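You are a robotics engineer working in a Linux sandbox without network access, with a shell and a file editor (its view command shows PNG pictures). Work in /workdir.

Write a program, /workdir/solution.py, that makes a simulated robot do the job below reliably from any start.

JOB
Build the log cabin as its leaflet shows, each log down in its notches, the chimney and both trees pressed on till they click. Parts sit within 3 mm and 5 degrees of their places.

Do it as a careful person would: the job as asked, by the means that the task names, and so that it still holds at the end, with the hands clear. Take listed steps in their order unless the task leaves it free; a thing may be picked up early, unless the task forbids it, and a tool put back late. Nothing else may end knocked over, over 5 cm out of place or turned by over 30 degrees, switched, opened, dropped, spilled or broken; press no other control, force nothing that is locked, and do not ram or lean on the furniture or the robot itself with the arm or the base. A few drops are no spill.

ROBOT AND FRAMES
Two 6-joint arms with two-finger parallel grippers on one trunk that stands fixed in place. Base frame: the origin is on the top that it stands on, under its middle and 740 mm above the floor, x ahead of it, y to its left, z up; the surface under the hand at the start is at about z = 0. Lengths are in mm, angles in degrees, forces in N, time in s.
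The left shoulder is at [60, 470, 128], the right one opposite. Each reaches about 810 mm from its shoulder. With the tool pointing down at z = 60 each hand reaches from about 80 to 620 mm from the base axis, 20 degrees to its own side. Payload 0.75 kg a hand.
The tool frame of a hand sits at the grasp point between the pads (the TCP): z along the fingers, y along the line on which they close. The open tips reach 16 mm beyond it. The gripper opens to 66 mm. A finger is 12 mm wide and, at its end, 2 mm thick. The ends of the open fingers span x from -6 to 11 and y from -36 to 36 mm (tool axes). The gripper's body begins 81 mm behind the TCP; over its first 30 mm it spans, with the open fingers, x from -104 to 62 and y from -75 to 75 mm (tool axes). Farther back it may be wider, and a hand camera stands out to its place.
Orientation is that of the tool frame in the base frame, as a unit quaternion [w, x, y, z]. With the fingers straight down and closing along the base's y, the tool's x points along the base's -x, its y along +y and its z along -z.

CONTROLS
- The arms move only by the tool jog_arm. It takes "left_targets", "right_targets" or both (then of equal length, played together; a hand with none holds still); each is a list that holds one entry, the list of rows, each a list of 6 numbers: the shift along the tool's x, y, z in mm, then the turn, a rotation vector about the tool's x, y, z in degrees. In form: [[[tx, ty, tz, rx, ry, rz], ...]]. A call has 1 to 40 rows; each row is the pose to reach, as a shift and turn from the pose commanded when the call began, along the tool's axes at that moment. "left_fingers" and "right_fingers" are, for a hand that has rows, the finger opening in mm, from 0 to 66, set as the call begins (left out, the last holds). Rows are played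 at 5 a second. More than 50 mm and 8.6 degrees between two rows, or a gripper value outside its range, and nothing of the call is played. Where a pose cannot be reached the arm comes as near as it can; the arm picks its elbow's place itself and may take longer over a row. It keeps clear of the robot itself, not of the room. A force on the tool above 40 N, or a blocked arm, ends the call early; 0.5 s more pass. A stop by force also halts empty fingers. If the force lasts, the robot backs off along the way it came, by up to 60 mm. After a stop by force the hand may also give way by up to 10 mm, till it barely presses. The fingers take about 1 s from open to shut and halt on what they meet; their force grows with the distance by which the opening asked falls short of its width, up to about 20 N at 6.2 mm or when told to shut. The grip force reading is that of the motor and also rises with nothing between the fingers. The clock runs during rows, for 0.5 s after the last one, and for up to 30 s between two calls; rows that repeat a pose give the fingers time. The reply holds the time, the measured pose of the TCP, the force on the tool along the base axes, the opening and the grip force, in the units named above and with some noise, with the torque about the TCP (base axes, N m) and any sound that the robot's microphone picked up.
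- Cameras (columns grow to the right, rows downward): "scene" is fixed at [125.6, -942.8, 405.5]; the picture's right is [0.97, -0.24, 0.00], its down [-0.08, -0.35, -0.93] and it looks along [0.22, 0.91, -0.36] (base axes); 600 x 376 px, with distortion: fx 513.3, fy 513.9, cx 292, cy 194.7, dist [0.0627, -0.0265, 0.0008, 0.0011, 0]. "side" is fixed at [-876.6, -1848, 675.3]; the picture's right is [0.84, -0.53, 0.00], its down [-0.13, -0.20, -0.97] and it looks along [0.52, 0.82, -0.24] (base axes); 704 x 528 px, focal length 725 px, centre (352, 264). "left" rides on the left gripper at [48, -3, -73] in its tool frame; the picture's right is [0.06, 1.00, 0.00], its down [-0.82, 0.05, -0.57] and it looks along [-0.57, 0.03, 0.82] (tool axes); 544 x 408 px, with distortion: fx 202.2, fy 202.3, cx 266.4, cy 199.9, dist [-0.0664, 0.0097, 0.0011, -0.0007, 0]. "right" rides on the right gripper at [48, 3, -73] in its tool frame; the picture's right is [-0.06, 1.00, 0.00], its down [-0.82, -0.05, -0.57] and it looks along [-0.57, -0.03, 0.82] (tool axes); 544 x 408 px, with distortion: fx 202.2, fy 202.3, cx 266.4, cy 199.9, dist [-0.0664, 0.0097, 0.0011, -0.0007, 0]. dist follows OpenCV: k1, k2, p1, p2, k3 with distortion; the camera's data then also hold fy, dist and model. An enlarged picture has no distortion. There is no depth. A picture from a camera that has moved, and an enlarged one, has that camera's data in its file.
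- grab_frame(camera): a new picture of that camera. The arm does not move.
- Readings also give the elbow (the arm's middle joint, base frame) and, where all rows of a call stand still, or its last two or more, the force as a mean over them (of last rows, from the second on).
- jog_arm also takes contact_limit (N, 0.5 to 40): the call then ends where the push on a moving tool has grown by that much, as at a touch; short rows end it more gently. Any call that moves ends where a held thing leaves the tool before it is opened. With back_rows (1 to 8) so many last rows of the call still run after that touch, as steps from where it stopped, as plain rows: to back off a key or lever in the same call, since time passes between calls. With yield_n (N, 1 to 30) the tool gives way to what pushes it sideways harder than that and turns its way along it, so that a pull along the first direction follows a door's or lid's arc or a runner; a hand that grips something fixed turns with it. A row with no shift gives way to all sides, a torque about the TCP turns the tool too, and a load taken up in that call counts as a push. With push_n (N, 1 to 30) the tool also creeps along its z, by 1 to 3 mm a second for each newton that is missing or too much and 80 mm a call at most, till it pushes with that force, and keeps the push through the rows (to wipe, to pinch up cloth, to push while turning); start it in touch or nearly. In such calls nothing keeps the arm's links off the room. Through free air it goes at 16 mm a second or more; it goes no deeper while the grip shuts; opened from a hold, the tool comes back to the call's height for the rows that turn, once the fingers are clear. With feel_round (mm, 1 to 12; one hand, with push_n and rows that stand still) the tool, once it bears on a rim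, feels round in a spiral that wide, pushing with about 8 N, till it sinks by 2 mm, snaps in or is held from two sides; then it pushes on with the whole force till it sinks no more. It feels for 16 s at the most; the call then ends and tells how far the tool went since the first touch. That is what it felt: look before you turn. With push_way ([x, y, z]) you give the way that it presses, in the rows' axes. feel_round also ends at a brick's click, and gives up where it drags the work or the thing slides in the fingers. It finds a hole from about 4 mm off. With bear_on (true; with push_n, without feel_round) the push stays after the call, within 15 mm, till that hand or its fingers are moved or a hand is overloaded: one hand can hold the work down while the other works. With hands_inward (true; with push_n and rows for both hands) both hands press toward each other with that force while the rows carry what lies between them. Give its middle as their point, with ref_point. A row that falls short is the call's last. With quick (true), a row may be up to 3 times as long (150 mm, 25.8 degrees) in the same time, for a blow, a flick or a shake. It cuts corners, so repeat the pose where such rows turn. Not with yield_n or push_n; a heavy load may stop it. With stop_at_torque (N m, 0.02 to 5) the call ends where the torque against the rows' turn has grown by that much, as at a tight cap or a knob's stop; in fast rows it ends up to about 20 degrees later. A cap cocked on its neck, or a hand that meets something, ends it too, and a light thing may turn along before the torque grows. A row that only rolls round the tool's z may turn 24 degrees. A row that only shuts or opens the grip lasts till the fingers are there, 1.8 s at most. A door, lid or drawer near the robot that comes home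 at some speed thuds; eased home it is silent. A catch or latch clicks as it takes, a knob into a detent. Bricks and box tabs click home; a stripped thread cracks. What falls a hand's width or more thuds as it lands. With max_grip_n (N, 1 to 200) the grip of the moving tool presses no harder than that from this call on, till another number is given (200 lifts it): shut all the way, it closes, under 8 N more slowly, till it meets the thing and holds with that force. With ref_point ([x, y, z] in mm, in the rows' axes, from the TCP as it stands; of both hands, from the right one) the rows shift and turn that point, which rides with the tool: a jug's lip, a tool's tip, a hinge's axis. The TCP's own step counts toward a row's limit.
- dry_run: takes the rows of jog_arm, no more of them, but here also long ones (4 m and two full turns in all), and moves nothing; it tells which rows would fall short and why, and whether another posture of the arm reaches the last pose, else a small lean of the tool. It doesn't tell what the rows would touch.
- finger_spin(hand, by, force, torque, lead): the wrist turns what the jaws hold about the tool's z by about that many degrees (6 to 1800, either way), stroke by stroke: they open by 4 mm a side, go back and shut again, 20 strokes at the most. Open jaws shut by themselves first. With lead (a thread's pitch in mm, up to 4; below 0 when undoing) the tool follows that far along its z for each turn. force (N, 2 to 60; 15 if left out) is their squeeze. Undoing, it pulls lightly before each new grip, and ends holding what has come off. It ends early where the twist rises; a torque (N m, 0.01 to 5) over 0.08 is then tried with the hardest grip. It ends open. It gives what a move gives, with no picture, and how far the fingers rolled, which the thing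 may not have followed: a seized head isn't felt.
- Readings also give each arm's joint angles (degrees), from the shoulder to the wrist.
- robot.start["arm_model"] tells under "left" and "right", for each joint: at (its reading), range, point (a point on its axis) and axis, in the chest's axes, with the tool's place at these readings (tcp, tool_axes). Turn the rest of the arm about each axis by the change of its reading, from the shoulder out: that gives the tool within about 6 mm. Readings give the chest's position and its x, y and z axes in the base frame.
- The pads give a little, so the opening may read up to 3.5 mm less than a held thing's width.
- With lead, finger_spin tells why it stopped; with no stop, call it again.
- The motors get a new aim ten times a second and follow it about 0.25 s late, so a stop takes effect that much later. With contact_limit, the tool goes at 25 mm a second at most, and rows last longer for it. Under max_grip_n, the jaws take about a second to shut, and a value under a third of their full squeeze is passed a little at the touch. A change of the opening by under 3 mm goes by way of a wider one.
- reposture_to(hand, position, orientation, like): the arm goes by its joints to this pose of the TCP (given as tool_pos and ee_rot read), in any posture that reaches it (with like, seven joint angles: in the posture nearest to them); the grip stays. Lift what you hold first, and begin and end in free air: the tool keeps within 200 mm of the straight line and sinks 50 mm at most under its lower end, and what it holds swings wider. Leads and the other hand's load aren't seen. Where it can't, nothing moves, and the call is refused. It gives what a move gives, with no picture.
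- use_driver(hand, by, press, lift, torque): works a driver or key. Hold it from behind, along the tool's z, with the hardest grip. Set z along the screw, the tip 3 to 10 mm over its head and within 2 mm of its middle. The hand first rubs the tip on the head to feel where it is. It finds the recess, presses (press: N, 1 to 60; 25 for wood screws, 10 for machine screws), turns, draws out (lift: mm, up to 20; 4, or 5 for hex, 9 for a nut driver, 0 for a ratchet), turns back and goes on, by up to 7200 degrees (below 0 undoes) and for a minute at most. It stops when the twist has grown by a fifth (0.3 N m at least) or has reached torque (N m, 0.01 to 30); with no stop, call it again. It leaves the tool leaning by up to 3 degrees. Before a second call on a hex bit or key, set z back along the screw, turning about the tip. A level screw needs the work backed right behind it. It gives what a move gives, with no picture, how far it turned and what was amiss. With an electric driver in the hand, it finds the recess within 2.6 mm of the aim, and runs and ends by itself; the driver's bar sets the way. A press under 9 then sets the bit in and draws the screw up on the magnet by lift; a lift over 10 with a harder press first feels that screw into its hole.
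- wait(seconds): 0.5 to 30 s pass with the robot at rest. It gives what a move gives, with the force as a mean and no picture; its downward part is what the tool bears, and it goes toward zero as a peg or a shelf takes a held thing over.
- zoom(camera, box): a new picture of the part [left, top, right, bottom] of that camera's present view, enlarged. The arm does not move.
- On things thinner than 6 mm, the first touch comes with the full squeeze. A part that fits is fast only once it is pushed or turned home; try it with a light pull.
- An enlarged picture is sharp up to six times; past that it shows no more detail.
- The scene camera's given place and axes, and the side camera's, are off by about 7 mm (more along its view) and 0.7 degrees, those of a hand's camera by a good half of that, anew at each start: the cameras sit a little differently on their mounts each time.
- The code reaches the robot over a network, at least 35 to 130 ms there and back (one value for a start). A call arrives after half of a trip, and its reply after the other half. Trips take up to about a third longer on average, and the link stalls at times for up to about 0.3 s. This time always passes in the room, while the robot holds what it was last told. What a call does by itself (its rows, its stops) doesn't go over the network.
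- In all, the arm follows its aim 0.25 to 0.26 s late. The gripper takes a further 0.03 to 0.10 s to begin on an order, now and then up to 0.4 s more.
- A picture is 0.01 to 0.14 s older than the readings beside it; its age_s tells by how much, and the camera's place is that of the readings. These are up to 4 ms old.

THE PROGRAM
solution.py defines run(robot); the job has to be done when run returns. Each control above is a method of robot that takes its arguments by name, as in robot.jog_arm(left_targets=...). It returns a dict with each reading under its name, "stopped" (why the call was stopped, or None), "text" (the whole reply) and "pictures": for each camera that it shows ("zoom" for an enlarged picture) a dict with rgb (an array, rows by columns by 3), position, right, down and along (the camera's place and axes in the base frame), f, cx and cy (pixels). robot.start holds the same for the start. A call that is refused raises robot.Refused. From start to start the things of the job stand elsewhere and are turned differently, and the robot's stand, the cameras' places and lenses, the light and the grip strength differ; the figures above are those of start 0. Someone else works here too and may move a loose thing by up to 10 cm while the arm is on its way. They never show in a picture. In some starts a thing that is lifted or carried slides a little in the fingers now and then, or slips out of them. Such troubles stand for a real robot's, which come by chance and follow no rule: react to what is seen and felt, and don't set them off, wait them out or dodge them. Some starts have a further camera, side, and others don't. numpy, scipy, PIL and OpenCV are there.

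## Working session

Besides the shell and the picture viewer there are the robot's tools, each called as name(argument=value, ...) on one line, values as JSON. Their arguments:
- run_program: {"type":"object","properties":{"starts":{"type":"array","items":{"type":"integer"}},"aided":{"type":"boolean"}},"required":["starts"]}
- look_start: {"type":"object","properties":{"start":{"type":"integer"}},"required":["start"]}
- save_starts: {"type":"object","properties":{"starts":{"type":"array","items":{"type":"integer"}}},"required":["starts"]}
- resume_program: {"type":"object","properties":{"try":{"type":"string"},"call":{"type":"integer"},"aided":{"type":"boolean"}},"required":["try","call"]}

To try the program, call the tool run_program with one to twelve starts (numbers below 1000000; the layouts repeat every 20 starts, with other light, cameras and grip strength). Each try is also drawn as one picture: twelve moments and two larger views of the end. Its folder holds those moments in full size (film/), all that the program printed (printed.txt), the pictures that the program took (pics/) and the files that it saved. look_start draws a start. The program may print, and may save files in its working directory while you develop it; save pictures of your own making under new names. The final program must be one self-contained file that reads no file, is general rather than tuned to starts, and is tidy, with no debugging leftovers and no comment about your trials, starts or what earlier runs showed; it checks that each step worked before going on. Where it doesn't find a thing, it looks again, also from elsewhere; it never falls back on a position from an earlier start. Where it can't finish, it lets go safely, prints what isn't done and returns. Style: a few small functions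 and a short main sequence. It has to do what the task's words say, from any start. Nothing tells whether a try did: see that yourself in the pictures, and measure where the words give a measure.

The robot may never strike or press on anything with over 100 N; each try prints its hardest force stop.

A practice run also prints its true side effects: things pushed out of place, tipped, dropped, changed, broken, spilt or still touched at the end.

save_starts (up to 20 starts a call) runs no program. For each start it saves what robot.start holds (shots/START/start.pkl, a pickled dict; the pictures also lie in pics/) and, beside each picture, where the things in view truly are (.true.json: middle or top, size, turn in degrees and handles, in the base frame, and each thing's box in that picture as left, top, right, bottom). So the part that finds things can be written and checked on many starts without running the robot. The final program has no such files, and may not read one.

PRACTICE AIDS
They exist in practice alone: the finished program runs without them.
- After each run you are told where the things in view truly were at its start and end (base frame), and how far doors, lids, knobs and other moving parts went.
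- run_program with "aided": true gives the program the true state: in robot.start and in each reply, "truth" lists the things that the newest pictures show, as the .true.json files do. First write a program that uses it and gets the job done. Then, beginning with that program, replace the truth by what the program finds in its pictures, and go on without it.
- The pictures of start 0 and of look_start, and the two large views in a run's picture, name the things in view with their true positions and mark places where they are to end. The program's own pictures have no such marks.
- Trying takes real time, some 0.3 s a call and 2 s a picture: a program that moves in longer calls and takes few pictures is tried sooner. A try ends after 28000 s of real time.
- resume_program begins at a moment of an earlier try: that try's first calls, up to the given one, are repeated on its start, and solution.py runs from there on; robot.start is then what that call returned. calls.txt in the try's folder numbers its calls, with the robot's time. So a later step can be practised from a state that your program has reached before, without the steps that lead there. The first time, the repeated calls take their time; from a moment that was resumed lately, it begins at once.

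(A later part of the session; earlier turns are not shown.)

View /workdir/runs/013_start0/film.png

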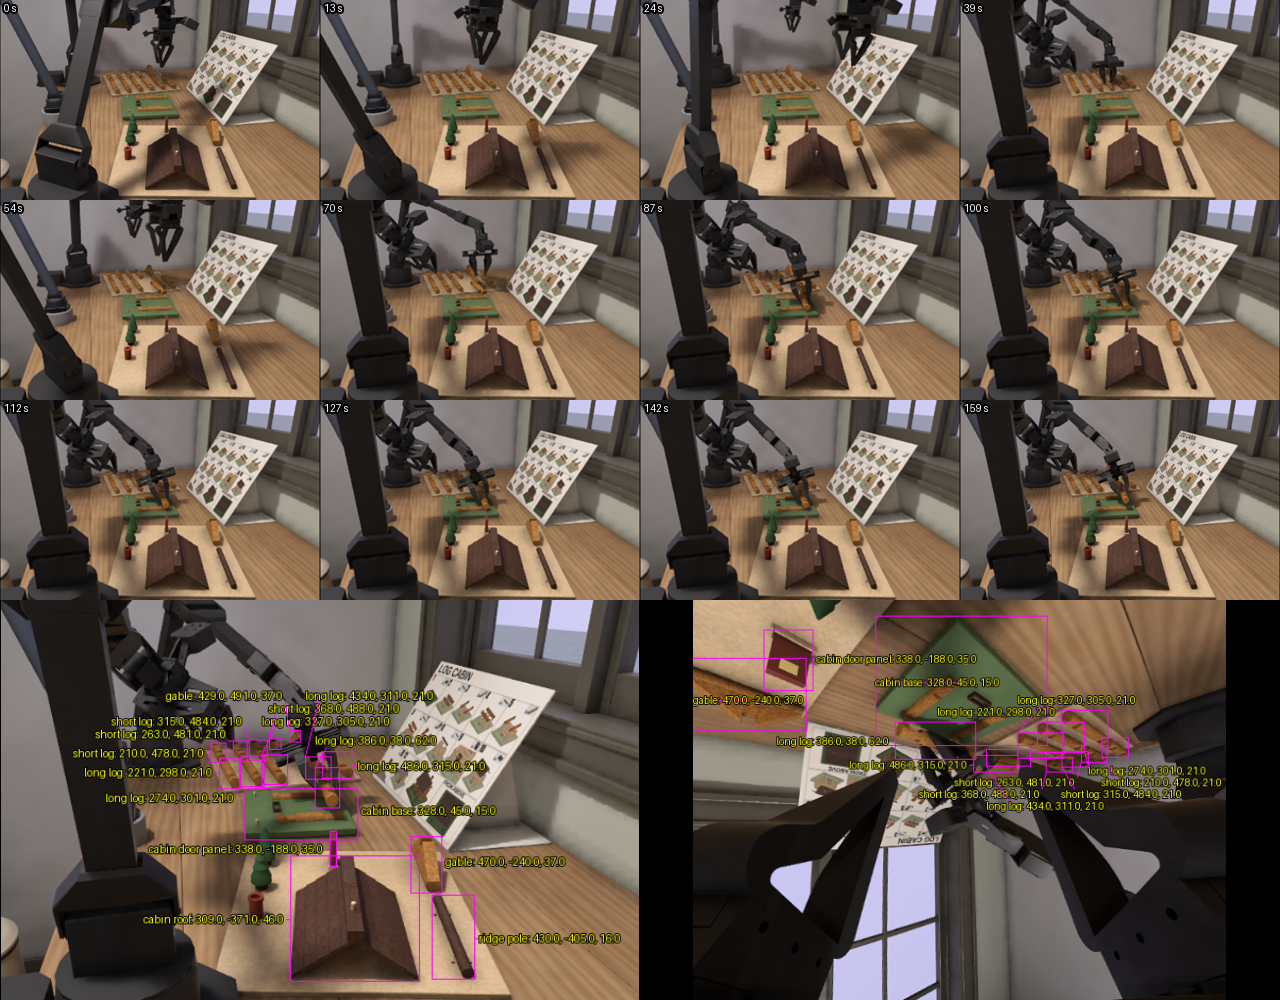

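```bash
cd /workdir && ls && wc -l src/*.py dev/*.py && cat src/00* 2>/dev/null; cat src/10_geometry.py src/15_parts.py
```

```text
dev
pics
runs
shots
solution.py
src
start0
  112 src/10_geometry.py
  104 src/15_parts.py
  314 src/20_vision.py
   76 src/25_search.py
  228 src/30_arm.py
  123 src/40_bench.py
  114 src/50_plan.py
  143 src/60_task.py
   66 dev/ba.py
    7 dev/build.py
   19 dev/data.py
    4 dev/ed.py
   28 dev/geo.py
   16 dev/kin.py
   20 dev/lib.py
   15 dev/mont.py
   41 dev/pshapes.py
   42 dev/rec.py
   34 dev/show.py
   17 dev/vis.py
   46 dev/x0.py
 1569 total
from collections import Counter
from functools import cached_property, partial
from itertools import islice, product
from operator import itemgetter

import cv2
import numpy as np
from scipy.linalg import block_diag
from scipy.spatial import ConvexHull
from scipy.spatial.transform import Rotation

# ---------------------------------------------------------------- poses (4 x 4, mm and degrees)


def shift(x=0.0, y=0.0, z=0.0):
    T = np.eye(4)
    T[:3, 3] = x, y, z
    return T


def turn(x=0.0, y=0.0, z=0.0):
    T = np.eye(4)
    T[:3, :3] = cv2.Rodrigues(np.radians([x, y, z]))[0]
    return T


def frame(origin, x, y, z):
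    T = shift(*origin)
    T[:3, :3] = Rotation.from_matrix(np.column_stack([x, y, z])).as_matrix()
    return T


def motion(v):
    return shift(*v[:3]) @ turn(*v[3:])


def motion_of(T):
    return np.r_[T[:3, 3], Rotation.from_matrix(T[:3, :3]).as_rotvec(degrees=True)]


def between(A, B):
    """Shift and turn that lead from pose A to pose B, in A's axes."""
    return motion_of(inv(A) @ B)


def apply(T, points):
    return np.asarray(points, float) @ T[:3, :3].T + T[:3, 3]


def unit(v):
    return v / np.maximum(norm(v, axis=-1, keepdims=True), 1e-9)


def yaw_of(T):
    return np.degrees(np.arctan2(T[1, 0], T[0, 0]))


inv, norm, random = np.linalg.inv, np.linalg.norm, np.random.default_rng(0)

# ---------------------------------------------------------------- shapes

TABLE, BOARD, GRASS, LOG, BARK, FIR, BRICK, DOOR, PEG, FINGER = range(10)


class Shape:
    """A union of coloured convex pieces, with sample points along their edges."""

    def __init__(self, pieces, step=3.0):
        self.pieces, samples = [], []
        for colour, corners in pieces:
            corners = np.asarray(corners, float)
            hull = ConvexHull(corners)
            middle = (corners.min(0) + corners.max(0)) / 2
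            planes = np.unique(hull.equations.round(4), axis=0)
            self.pieces.append((colour, planes, middle, norm(corners - middle, axis=1).max()))
            for i, j, k in [(i, j, k) for i, row in enumerate(hull.neighbors) for k, j in enumerate(row) if j > i]:
                n1, n2 = hull.equations[i, :3], hull.equations[j, :3]
                a, b = corners[np.delete(hull.simplices[i], k)]
                count = max(1, round(norm(b - a) / step)) if n1 @ n2 < 0.9999 else 0
                samples += [np.r_[a + (b - a) * (s + 0.5) / count, (b - a) / count, n1, n2, colour]
                            for s in range(count)]
        samples = np.array(samples)
        samples = samples[self.distance(samples[:, :3]) > -0.1]
        self.points, self.steps, self.face1, self.face2 = np.split(samples[:, :12], 4, axis=1)
        self.colours = samples[:, 12].astype(int)
        self.hulls = [np.asarray(corners, float) for _, corners in pieces]
        self.corners = np.vstack(self.hulls)
        cells = np.vstack([self.corners, self.points])
        self.cloud = cells[np.unique((cells / 5).round(), axis=0, return_index=True)[1]]
        self.radius = norm(self.corners, axis=1).max()
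        self.colour = pieces[0][0]
        core = (self.points - 2 * unit(self.face1 + self.face2))[self.colours == self.colour]
        self.core, self.middle = random.permutation(core)[:100], core.mean(0)

    def distance(self, points):
        """About how far the points lie outside the shape; negative inside."""
        return np.min([(points @ p[:, :3].T + p[:, 3]).max(1) for _, p, _, _ in self.pieces], axis=0)


def box(xs, ys, zs):
    return np.array([(x, y, z) for x in xs for y in ys for z in zs], float)


def beam(xs, half_section):
    """A prism along x whose section is the given (y, z) points and their mirror images."""
    return np.array([(x, s * y, z) for x in xs for y, z in half_section for s in (-1, 1)], float)


def lathe(outline, at=(0, 0, 0), sides=20):
    """A round piece about z from its (radius, z) points."""
    angles = np.arange(sides) * 2 * np.pi / sides
    return np.array([(r * np.cos(a), r * np.sin(a), z) for r, z in outline for a in angles]) + at


# ---------------------------------------------------------------- the kit

UPPER_HALF = [(11, 0), (9.3, 6.6), (4.2, 12)]
LOWER_HALF = [(y, -z) for y, z in UPPER_HALF]
PEG_OUTLINE = [(3, 0), (3, 8.5), (1.8, 10)]
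PLATE_TOP, CABIN_Y, DOOR_Y, TREE_X, TREE_Y, CHIMNEY_X, RIDGE_TOP = 18, 20, -38, 75, -78, 50, 64.5


def log_pieces(length, section):
    half = length / 2
    waist = [(y, z) if abs(z) < 6 else (9.45, 6 * np.sign(z)) for y, z in section if abs(z) < 10]
    spans = [(-half, 13.3 - half), (36.7 - half, half - 36.7), (half - 13.3, half)]
    return [(LOG, beam((-half, half), waist))] + [(LOG, beam(span, section)) for span in spans]


def gable_pieces():
    cheek = np.array([(x, y, z) for x, z in [(8, 0), (8, 42.7), (62.5, 4), (62.5, 0)] for y in (-11, 11)])
    return log_pieces(125, LOWER_HALF) + [(LOG, cheek), (LOG, cheek * [-1, 1, 1]),
                                          (LOG, box((-8, 8), (-11, 11), (0, 28.2)))]


def base_pieces():
    pieces = [(GRASS, np.vstack([box((a - 110, 110 - a), (b - 100, 100 - b), (c, PLATE_TOP - c))
                                 for a, b, c in [(0, 1.2, 1.2), (1.2, 0, 1.2), (1.2, 1.2, 0)]]))]
    frame = (PLATE_TOP, PLATE_TOP + 7.7)
    for s in (-1, 1):
        sill = shift(60 * s, CABIN_Y, PLATE_TOP) @ turn(z=90)
        pieces += [(LOG, apply(sill, corners)) for _, corners in log_pieces(125, UPPER_HALF)]
        pieces += [(PEG, lathe(PEG_OUTLINE, (TREE_X * s, TREE_Y, PLATE_TOP), 12)),
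                   (BARK, box((-20.5, 20.5), (DOOR_Y + 4.9 * s, DOOR_Y + 7.5 * s), frame)),
                   (BARK, box((17.9 * s, 20.5 * s), (DOOR_Y - 7.5, DOOR_Y + 7.5), frame))]
    return pieces


def roof_pieces():
    slope = np.array([(x, y, z) for x in (-89.6, 89.6) for y, z in [(0, 55), (0, 49), (69.7, 6.5), (69.2, 0)]])
    return [(BARK, slope), (BARK, slope * [1, -1, 1]), (BARK, box((-89.5, 89.5), (-8.7, 8.7), (49.3, RIDGE_TOP))),
            (PEG, lathe(PEG_OUTLINE, (CHIMNEY_X, 0, RIDGE_TOP), 12))]


def tree_pieces():
    tiers = [[(15, 12), (15, 21), (9, 34)], [(12, 34), (6, 47)], [(8.3, 47), (1, 63.6)]]
    return [(FIR, lathe(tier)) for tier in tiers] + [(BARK, lathe([(9, 0), (9, 12)]))]


def pole_pieces():
    return [(BARK, apply(turn(y=90), lathe([(7, -79), (7, 79)])))]


def door_pieces():
    return [(DOOR, box((-17, 17), (-4, 4), (-26, 26))), (PEG, box((-8.5, 8.5), (-4.3, -4), (4, 16)))]


def chimney_pieces():
    return [(BRICK, lathe([(8.9, 0), (8.9, 26)])), (BRICK, lathe([(10.5, 26), (10.5, 29.5)]))]


class Kind:
    """A sort of part.

    alike: the turns that leave it the same; nearly: those that change only a detail.
    grips: frames at which the finger tips may end, closing along y on that width.
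    depth: how far it goes down into its place from where it first meets it.
    """

    def __init__(self, name, pieces, alike=(), nearly=(), grips=(), width=0, depth=0, clicks=False, step=3.0):
        self.name, self.shape = name, Shape(pieces, step)
        self.alike, self.nearly = [np.eye(4), *alike], [np.eye(4), *nearly]
        self.grips, self.width, self.depth, self.clicks = grips, width, depth, clicks
        self.upright = shift(z=-self.shape.corners[:, 2].min())


def spots(z, offset, roll=0):
    return [turn(x=a) @ shift(x, 0, z) for a in {roll, -roll} for x in {0, offset, -offset}]


SLANTED = spots(-5, 0, 13) + spots(-4, 0, 25)
HALF_TURN = [turn(z=180)]
FLIPS = [turn(z=180), turn(x=180), turn(y=180)]
SPINS = [turn(z=a) for a in range(15, 360, 15)]
BASE = Kind("base", base_pieces(), nearly=SPINS[5::6])
LONG_LOG = Kind("long log", log_pieces(170, UPPER_HALF + LOWER_HALF), FLIPS, (), spots(-6, 31) + SLANTED, 22, 6)
SHORT_LOG = Kind("short log", log_pieces(125, UPPER_HALF + LOWER_HALF), FLIPS, (), spots(-6, 12) + SLANTED, 22, 6)
GABLE = Kind("gable", gable_pieces(), HALF_TURN, (), spots(4, 15), 22, 6)
POLE = Kind("ridge pole", pole_pieces(), FLIPS, (), spots(-4.5, 20), 14, 14)
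PANEL = Kind("door", door_pieces(), (), HALF_TURN, [shift(z=6) @ turn(z=90)], 34, 8, step=2)
ROOF = Kind("roof", roof_pieces(), (), HALF_TURN, spots(52, 20), 17.5, 8)
CHIMNEY = Kind("chimney", chimney_pieces(), SPINS, (), [shift(z=12) @ spin for spin in SPINS[:12]], 20, 10, True, 2)
TREE = Kind("tree", tree_pieces(), SPINS, (), [shift(z=9) @ spin for spin in SPINS[:12]], 30, 10, True, 2)

# The leaflet's steps: each part and its place on the base. The chimney's is on the roof.
LEAFLET = [
    *[(LONG_LOG, shift(0, CABIN_Y + 37.5 * side, z)) if kind is LONG_LOG else (kind, shift(-60 * side, CABIN_Y, z) @ turn(z=90))
      for kind, z in [(LONG_LOG, 30), (SHORT_LOG, 42), (LONG_LOG, 54), (SHORT_LOG, 66), (LONG_LOG, 78), (GABLE, 90)]
      for side in (1, -1)],
    (POLE, shift(0, CABIN_Y, 125)),
    (PANEL, shift(0, DOOR_Y, 44)),
    (ROOF, shift(0, CABIN_Y, 90)),
    (CHIMNEY, shift(CHIMNEY_X, 0, RIDGE_TOP)),
    (TREE, shift(-TREE_X, TREE_Y, PLATE_TOP)),
    (TREE, shift(TREE_X, TREE_Y, PLATE_TOP)),
]
```

```bash
cd /workdir && cat src/20_vision.py src/25_search.py
```

```text
# ---------------------------------------------------------------- fitting shapes to pictures

# log(R/G), log(B/G) and log brightness of each colour, and how much these vary within a picture
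TINTS = np.array([(0.23, -0.25, 4.80), (0.17, -0.19, 5.00), (-0.17, -0.35, 4.68), (0.38, -0.54, 4.60),
                  (0.25, -0.11, 4.00), (-0.33, -0.37, 4.03), (0.81, -0.14, 4.10), (0.55, -0.12, 4.10),
                  (0.17, -0.26, 4.95), (0.09, -0.02, 3.70)], np.float32)
TINT_SPREAD = np.array([0.05, 0.06, 0.3], np.float32)


def tint(rgb):
    c = np.log(rgb.astype(np.float32) + 8)
    return np.stack([c[..., 0] - c[..., 1], c[..., 2] - c[..., 1], c.mean(-1)], -1) / TINT_SPREAD


def palette(rgb):
    """The colours' tints under the colour cast that best explains the picture."""
    samples, trials = tint(cv2.blur(rgb, (3, 3))[::10, ::10]).reshape(-1, 3), []
    for cast in product((-2, 0, 2, 4), (-2, 0, 2), (0,)):
        for _ in range(6):
            misses = samples[:, None] - TINTS / TINT_SPREAD - cast
            nearest = norm(misses, axis=2).argmin(1)
            misses = misses[np.arange(len(samples)), nearest]
            weight = 1 / (np.bincount(nearest)[nearest] + 0.05 * len(samples)) * np.where(nearest == FINGER, 0.2, 1)
            fits = weight * np.exp(-0.5 * (misses ** 2).sum(1))
            cast = cast + fits @ misses / (fits.sum() + 1e-9)
        trials.append((fits.sum() - 0.01 * cast @ cast, *cast))
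    return (TINTS / TINT_SPREAD + max(trials)[1:]).astype(np.float32)


def hinges(points, axes):
    return np.radians(np.c_[np.cross(points, axes), axes])


class Body:
    """A frame, perhaps with a shape, that rides on its parent."""

    def __init__(self, shape=None, local=np.eye(4), parent=None):
        self.shape, self.local, self.parent = shape, local, parent

    @property
    def pose(self):
        return self.parent.pose @ self.local if self.parent else self.local

    def put(self, pose, parent=None):
        self.parent, self.local = parent, inv(parent.pose) @ pose if parent else pose

    def pivot(self):
        """The axes about which it is adjusted: those of the hand that holds it, else upright ones at its origin."""
        return self.parent.pose if self.parent and not self.parent.shape else shift(*self.pose[:3, 3])

    def twists(self):
        """For each of its errors, how that shifts the point at the base frame's origin and how it turns."""
        T = self.pivot()
        return np.vstack([np.c_[T[:3, :3].T, np.zeros((3, 3))], hinges(T[:3, 3], T[:3, :3].T)])

    def nudge(self, errors):
        self.put(self.pivot() @ motion(errors) @ inv(self.pivot()) @ self.pose, self.parent)

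    def rides_on(self, other):
        return self is other or (self.parent is not None and self.parent.rides_on(other))


def misfit(body, pose):
    """How far the body's corners lie at most beside, and above or below, where they would be at the pose."""
    off = apply(body.pose, body.shape.corners) - apply(pose, body.shape.corners)
    return norm(off[:, :2], axis=1).max(), max(off[:, 2], key=abs)


class View:
    """A picture, the camera that took it and the grippers that may hide things in it."""

    def __init__(self, picture, camera, grippers, colours):
        self.rgb, self.camera, self.grippers, self.colours = np.float32(picture["rgb"]), camera, grippers, colours
        f = picture["f"]
        self.K = np.array([[f, 0, picture["cx"] - 0.5], [0, picture.get("fy", f), picture["cy"] - 0.5], [0, 0, 1]])
        self.dist = np.array(picture.get("dist", np.zeros(5)), float)
        self.size = np.array(self.rgb.shape[1::-1])

    @property
    def eye(self):
        return self.camera.pose[:3, 3]

    def project(self, points):
        c = apply(inv(self.camera.pose), points)
        x, y = (c[:, :2] / np.maximum(c[:, 2:], 1e-3)).clip(-3, 3).T
        k1, k2, p1, p2, k3 = self.dist
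        r2 = x * x + y * y
        bend = 1 + r2 * (k1 + r2 * (k2 + r2 * k3))
        bent = np.c_[x * bend + 2 * p1 * x * y + p2 * (r2 + 2 * x * x),
                     y * bend + 2 * p2 * x * y + p1 * (r2 + 2 * y * y)]
        return bent * np.diag(self.K)[:2] + self.K[:2, 2]

    def rays(self, pixels):
        flat = cv2.undistortPoints(np.asarray(pixels, float)[:, None], self.K, self.dist)[:, 0]
        return unit(np.c_[flat, np.ones(len(flat))] @ self.camera.pose[:3, :3].T)

    def contains(self, pixels, margin=4):
        return ((pixels > margin) & (pixels < self.size - 1 - margin)).all(-1)

    def along(self, pixels, normals, offsets):
        """Colours at the offsets along a line through each pixel."""
        at = pixels[:, None] + normals[:, None] * np.atleast_2d(offsets)[..., None]
        return cv2.remap(self.rgb, at.astype(np.float32), None, cv2.INTER_LINEAR, borderMode=cv2.BORDER_REPLICATE)

    @cached_property
    def likeness(self):
        """For each pixel and colour, from -1 (another colour fits it better) to 1 (none does)."""
        misfit = (self.colours ** 2).sum(1) - 2 * tint(cv2.GaussianBlur(self.rgb, (0, 0), 0.7)) @ self.colours.T
        best = misfit.min(2, keepdims=True)
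        second = np.where(misfit == best, np.inf, misfit).min(2, keepdims=True)
        return np.tanh((np.where(misfit == best, second, best) - misfit) / 4)

    def cells(self, pixels):
        column, row = np.moveaxis(pixels.round().astype(int).clip(0, self.size - 1), -1, 0)
        return row, column

    def in_sight(self, bodies):
        """Points of the bodies at which their main colour should show, and the index of each one's body."""
        points = np.vstack([apply(body.pose, body.shape.core) for body in bodies])
        index = np.repeat(range(len(bodies)), [len(body.shape.core) for body in bodies])
        _, owner, colours = cast(self.eye, unit(points - self.eye), bodies + self.grippers)
        main = np.array([body.shape.colour for body in bodies])[index]
        shows = self.contains(self.project(points)) & (owner == index) & (colours == main)
        return points[shows], index[shows]


def cast(origin, rays, bodies):
    """Distance, index of the body and colour that each ray meets first."""
    depth, owner = np.full(len(rays), np.inf), np.full(len(rays), -1)
    colours = np.full(len(rays), TABLE)
    for index, body in enumerate(bodies):
        T = body.pose
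        start = (origin - T[:3, 3]) @ T[:3, :3]
        near = np.flatnonzero(passes(rays, T[:3, 3] - origin, body.shape.radius))
        local = rays[near] @ T[:3, :3]
        for colour, planes, middle, radius in body.shape.pieces if len(near) else ():
            close = passes(local, middle - start, radius)
            if close.any():
                slope = planes[:, :3] @ local[close].T + 1e-12
                cut = -(planes[:, :3] @ start + planes[:, 3])[:, None] / slope
                enter, leave = np.where(slope < 0, cut, 0).max(0), np.where(slope > 0, cut, np.inf).min(0)
                hit = (enter > 0) & (enter < leave) & (enter < depth[near[close]])
                which = near[close][hit]
                depth[which], owner[which], colours[which] = enter[hit], index, colour
    return depth, owner, colours


def passes(rays, middle, radius):
    gap = middle @ middle - radius * radius
    return rays @ middle > (np.sqrt(gap) if gap > 0 else -np.inf)


class Outline:
    """The points of the bodies' outlines that should show in a view, and where the picture has such edges."""

    def __init__(self, view, bodies, scenery=()):
        known, eye = list(dict.fromkeys([*bodies, *scenery])), view.eye
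        self.view, solids = view, list(dict.fromkeys(known + view.grippers))
        rows = np.vstack([self.rim(body, index, eye) for index, body in enumerate(bodies)])
        rows = rows[view.contains(view.project(rows[:, :3]))]
        points, outward, owner, colour = rows[:, :3], rows[:, 3:6], rows[:, 6], rows[:, 7].astype(int)
        pixels = view.project(points)
        tangents = view.project(points + 0.1 * rows[:, 8:11]) - pixels
        normals = unit(tangents) @ [[0, 1], [-1, 0]]
        scale = ((view.project(points + 0.1 * outward) - pixels) * normals).sum(1) * 10
        normals, scale = normals * np.sign(scale)[:, None], np.maximum(abs(scale), 1e-3)
        probes = points + outward / scale[:, None] * np.array([-3, -0.5, 0.5, 3.5])[:, None, None]
        depth, met, seen = [a.reshape(4, -1) for a in cast(eye, unit(probes.reshape(-1, 3) - eye), solids)]
        change = (TINTS[seen[2]] - TINTS[colour]) / TINT_SPREAD
        change[colour == FINGER] = 0, -2, 3
        keep = ((met[1] == owner) & (seen[0] == colour) & (seen[1] == colour) & (seen[2] == seen[3])
                & (met < len(known)).all(0) & (depth[2] > norm(points - eye, axis=1) - 3) & (norm(change, axis=1) > 1.5))
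        self.points, self.pixels, self.normals = points[keep], pixels[keep], normals[keep]
        self.gradient, self.change = (outward * scale[:, None])[keep], change[keep]
        self.owner, self.colour = owner[keep].astype(int), colour[keep]
        self.length = np.minimum(norm(tangents[keep], axis=1) * 10, 6)
        self.tolerance = np.hypot(0.75, 0.3 * scale[keep])

    @staticmethod
    def rim(body, index, eye):
        shape, T = body.shape, body.pose
        sight = shape.points - (eye - T[:3, 3]) @ T[:3, :3]
        on = (sight * shape.face1).sum(1) * (sight * shape.face2).sum(1) < 0
        outward = unit(np.cross(sight[on], shape.steps[on]))
        outward *= np.sign((outward * (shape.face1 + shape.face2)[on]).sum(1))[:, None]
        return np.c_[apply(T, shape.points[on]), outward @ T[:3, :3].T, np.full(on.sum(), index),
                     shape.colours[on], shape.steps[on] @ T[:3, :3].T]

    def search(self, reach):
        """Offsets (pixels) and scores (0 to 1) of the three best matching colour steps within reach of each point."""
        most = int(np.ceil(reach.max()))
        line = tint(self.view.along(self.pixels, self.normals, np.arange(-most - 3, most + 4)))
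        step = 0.5 * (line[:, 4:] + line[:, 3:-1] - line[:, 1:-3] - line[:, :-4])
        step[self.colour == FINGER, :, 0] = 0
        size = norm(self.change, axis=1)[:, None]
        ahead = (step * self.change[:, None]).sum(2) / size
        likeness = ahead.clip(0) / np.maximum(norm(step, axis=2), 1e-6)
        score = (np.minimum(ahead / np.minimum(0.6 * size, 3.5), 1).clip(0) ** 2 * likeness ** 2)[:, 1:-1]
        score *= (ahead[:, 1:-1] >= ahead[:, :-2]) & (ahead[:, 1:-1] > ahead[:, 2:])
        score *= abs(np.arange(-most, most + 1)) < reach[:, None] + 1
        best = np.argsort(-score, axis=1)[:, :3]
        return best - most, np.take_along_axis(score, best, 1)

    def sharpen(self, offset):
        """Where the colour is an even mix of those on both sides of the step."""
        line = self.view.along(self.pixels, self.normals, offset[:, None] + np.arange(-2.5, 2.6, 0.25))
        mix = (line[:, :3].mean(1) + line[:, -3:].mean(1)) / 2
        inside = ((tint(line) - tint(mix)[:, None]) * self.change[:, None]).sum(2) < 0
        return offset + 0.25 * inside.sum(1) - 2.625


class Belief:
    """How far each frame may be from where it is taken to be, and how these errors hang together."""

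    def __init__(self, slacks):
        ends = np.cumsum([len(slack) for slack in slacks.values()])
        self.slots = {frame: slice(end - len(slacks[frame]), end) for frame, end in zip(slacks, ends)}
        self.covariance = np.diag(np.concatenate(list(slacks.values())) ** 2.0)

    def loosen(self, frame, slack, kept=1):
        """Keep this share of the frame's errors and add new ones."""
        scale, added = np.ones(len(self.covariance)), np.zeros(len(self.covariance))
        scale[self.slots[frame]], added[self.slots[frame]] = kept, np.square(slack)
        self.covariance = self.covariance * np.outer(scale, scale) + np.diag(added)

    def doubt(self, frame):
        return np.sqrt(np.diag(self.covariance)[self.slots[frame]].clip(0))

    def snapshot(self):
        return [(thing, dict(vars(thing))) for thing in (self, *self.slots)]


def restore(snapshot):
    for thing, state in snapshot:
        vars(thing).update(state)


class Fit:
    """Corrects the belief's frames till the bodies' outlines lie on the picture's edges."""

    SWELL = 0.4  # pixels by which blur may make a whole body look larger or smaller

    def __init__(self, view, bodies, belief, scenery=(), reaches=(45, 8, 0)):
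        self.view, self.bodies, self.belief = view, bodies, belief
        self.prior = block_diag(belief.covariance, np.eye(len(bodies)) * self.SWELL ** 2)
        self.gone, self.knowledge = np.zeros(len(self.prior)), np.zeros_like(self.prior)
        self.lengths = self.agreed = np.zeros(len(bodies))
        for reach in reaches:
            outline = Outline(view, bodies, scenery)
            if len(outline.points) > 5:
                self.refine(outline, reach)
        posterior = np.linalg.solve(np.eye(len(self.prior)) + self.prior @ self.knowledge, self.prior)
        belief.covariance = ((posterior + posterior.T) / 2)[:-len(bodies), :-len(bodies)]

    def jacobian(self, outline):
        wrenches, columns = np.c_[outline.gradient, np.cross(outline.points, outline.gradient)], []
        for frame in self.belief.slots:
            carried = np.array([body.rides_on(frame) for body in self.bodies], float) - outline.view.camera.rides_on(frame)
            columns.append(wrenches @ frame.twists().T * carried[outline.owner, None])
        return np.hstack(columns + [np.eye(len(self.bodies))[outline.owner]])

    def refine(self, outline, reach):
        """One round that heeds edges up to about this many pixels off."""
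        J = self.jacobian(outline)
        used = np.flatnonzero(J.any(0))
        J, prior, gone = J[:, used], self.prior[np.ix_(used, used)], self.gone[used]
        reaches = np.minimum(3.5 * np.sqrt(((J @ prior) * J).sum(1)), reach)
        offsets, scores = outline.search(1.5 + np.hypot(reaches, 2 * outline.tolerance))
        if not reach:
            offsets = np.column_stack([outline.sharpen(column) for column in offsets.T])
        offsets = offsets + (J @ gone)[:, None]
        if not gone.any():
            gone = consensus(J, prior, offsets, scores * outline.length[:, None], outline.tolerance + reaches / 20)
        for share in np.geomspace(1, 0.2, 6):
            spread = np.hypot(share * np.minimum(reaches / 3, 5), outline.tolerance)[:, None]
            chance = scores * np.exp(-0.5 * ((offsets - (J @ gone)[:, None]) / spread) ** 2)
            chance *= outline.length[:, None] / 12 / spread ** 2 / (chance.sum(1, keepdims=True) + 0.3)
            knowledge = J.T @ (J * chance.sum(1, keepdims=True))
            pull = np.linalg.solve(np.eye(len(used)) + knowledge @ prior, J.T @ (chance * offsets).sum(1))
            gone = prior @ pull
        agrees = (abs(offsets - (J @ gone)[:, None]) < 2 * outline.tolerance[:, None]) & (scores > 0.25)
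        self.lengths, self.agreed = (np.bincount(outline.owner, outline.length * counts, len(self.bodies))
                                     for counts in (1, agrees.any(1)))
        step = self.prior[:, used] @ pull - self.gone
        for frame, slot in self.belief.slots.items():
            frame.nudge(step[slot])
        self.gone[:-len(self.bodies)] += step[:-len(self.bodies)]
        self.knowledge = np.zeros_like(self.prior)
        self.knowledge[np.ix_(used, used)] = knowledge
        self.surprise = gone @ pull  #DEV

    def seen(self, *bodies):
        """The length in pixels of these bodies' outlines that should show."""
        return sum(self.lengths[self.bodies.index(body)] for body in bodies)

    def support(self, *bodies):
        """The share of these bodies' outlines that lies on edges."""
        return sum(self.agreed[self.bodies.index(body)] for body in bodies) / max(self.seen(*bodies), 1)


def consensus(J, prior, offsets, scores, tolerance):
    """Of the errors that would explain a few edges picked at random, those that explain the most of the rest."""
    links = J @ prior
    odds = (scores * np.sqrt((links * J).sum(1))[:, None]).ravel() + 1e-9
    point, edge = np.divmod(random.choice(len(odds), (600, 5), p=odds / odds.sum()), scores.shape[1])
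    overlap = links[point] @ J[point].transpose(0, 2, 1) + np.eye(5) * tolerance[point, None] ** 2
    pulls = np.linalg.solve(overlap, offsets[point, edge, None])
    pulls[0] = 0
    guesses, some = (links[point] * pulls).sum(1), slice(None, None, 1 + len(J) // 400)
    misses = (offsets[some] - (guesses @ J[some].T)[..., None]) / tolerance[some, None]
    votes = (scores[some] / (1 + misses ** 2 / 2) ** 2).max(2).mean(1) * len(J) / 12
    return guesses[np.argmax(votes - 0.5 * (pulls[..., 0] * offsets[point, edge]).sum(1))]


# ---------------------------------------------------------------- finding parts

CROSS = cv2.getStructuringElement(cv2.MORPH_CROSS, (3, 3))
FLOOR = 9  # midway between the table and the top of the base plate


def in_work_area(points):
    return (points[..., 0] > 80) & (points[..., 0] < 640) & (abs(points[..., 1]) < 640)


def jiggled(poses, middle, spread):
    """The poses, shifted and turned at random about a point that rides on them."""
    moves, poses = random.normal(size=(len(poses), 6)) * spread, poses.copy()
    turned = Rotation.from_rotvec(moves[:, 3:], degrees=True).as_matrix() @ poses[:, :3, :3]
    poses[:, :3, 3] += moves[:, :3] + (poses[:, :3, :3] - turned) @ middle
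    poses[:, :3, :3] = turned
    return poses


def climb(score, poses, middle, spread, rounds=9):
    """The best scoring pose that ever smaller random steps from the given ones lead to."""
    for scale in np.geomspace(1, 0.04, rounds):
        poses = np.vstack([poses, jiggled(random.choice(poses, 200), middle, np.multiply(spread, scale))])
        poses = poses[np.argsort(-score(poses))[:20]]
    return poses[0]


def moved(points, poses):
    return (points @ poses[:, :3, :3].transpose(0, 2, 1) + poses[:, None, :3, 3]).reshape(-1, 3)


class Patch:
    """A stretch of one colour in a view that no known body accounts for."""

    def __init__(self, view, mask, covered, blind):
        self.view, self.rays = view, view.rays(np.argwhere(mask)[:, ::-1][::1 + mask.sum() // 400])
        self.sight, self.whole = unit(self.rays.mean(0)), not (grown(mask, 3) & blind).any()
        away = cv2.distanceTransform(np.uint8(~mask), cv2.DIST_L2, 3)
        self.evidence = cv2.blur(np.where(mask, 1, np.where(covered | blind, 0, -1 - away / 4)), (3, 3))

    def at_height(self, z):
        return self.view.eye + np.multiply.outer(z - self.view.eye[2], self.sight / min(self.sight[2], -0.01))

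    def score(self, shape, poses):
        return self.evidence[self.view.cells(self.view.project(moved(shape.core, poses)))].reshape(len(poses), -1).mean(1)

    def share_on(self, body):
        return np.mean(cast(self.view.eye, self.rays, [body])[1] == 0)


def grown(mask, pixels):
    return cv2.dilate(np.uint8(mask), CROSS, iterations=pixels) > 0


def patches(view, bodies, colours):
    """The colour and the patch for all that the view shows of these colours apart from the bodies, largest first."""
    grid = np.mgrid[1:view.size[0] + 1:3, 1:view.size[1] + 1:3].T
    known = cast(view.eye, view.rays(grid.reshape(-1, 2)), bodies + view.grippers)[2].reshape(grid.shape[:2])
    known = known.repeat(3, 0).repeat(3, 1)[:view.size[1], :view.size[0]]
    blind = np.pad(grown(known == FINGER, 2)[1:-1, 1:-1], 1, constant_values=True)
    for colour in colours:
        fresh = (view.likeness[..., colour] > 0) & ~grown(known == colour, 2) & ~blind
        count, labels, stats, _ = cv2.connectedComponentsWithStats(cv2.morphologyEx(np.uint8(fresh), cv2.MORPH_OPEN, CROSS))
        for label in 1 + np.argsort(-stats[1:, cv2.CC_STAT_AREA])[:(stats[1:, cv2.CC_STAT_AREA] > 40).sum()]:
            yield colour, Patch(view, labels == label, grown(known > GRASS, 2), blind)


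def lay(kind, patch, rests):
    """The pose that best fills the patch among those that differ from the given ones by a level shift and turn."""
    shape, score = kind.shape, partial(patch.score, kind.shape)
    poses = np.array([turn(z=yaw) @ rest for rest in rests for yaw in range(0, 360, 10)])
    middles = moved(shape.middle[None], poses)
    poses[:, :3, 3] += patch.at_height(middles[:, 2]) - middles
    return climb(score, poses[np.argsort(-score(poses))[:6]], shape.middle, [shape.radius / 8] * 2 + [0, 0, 0, 8], 6)
```

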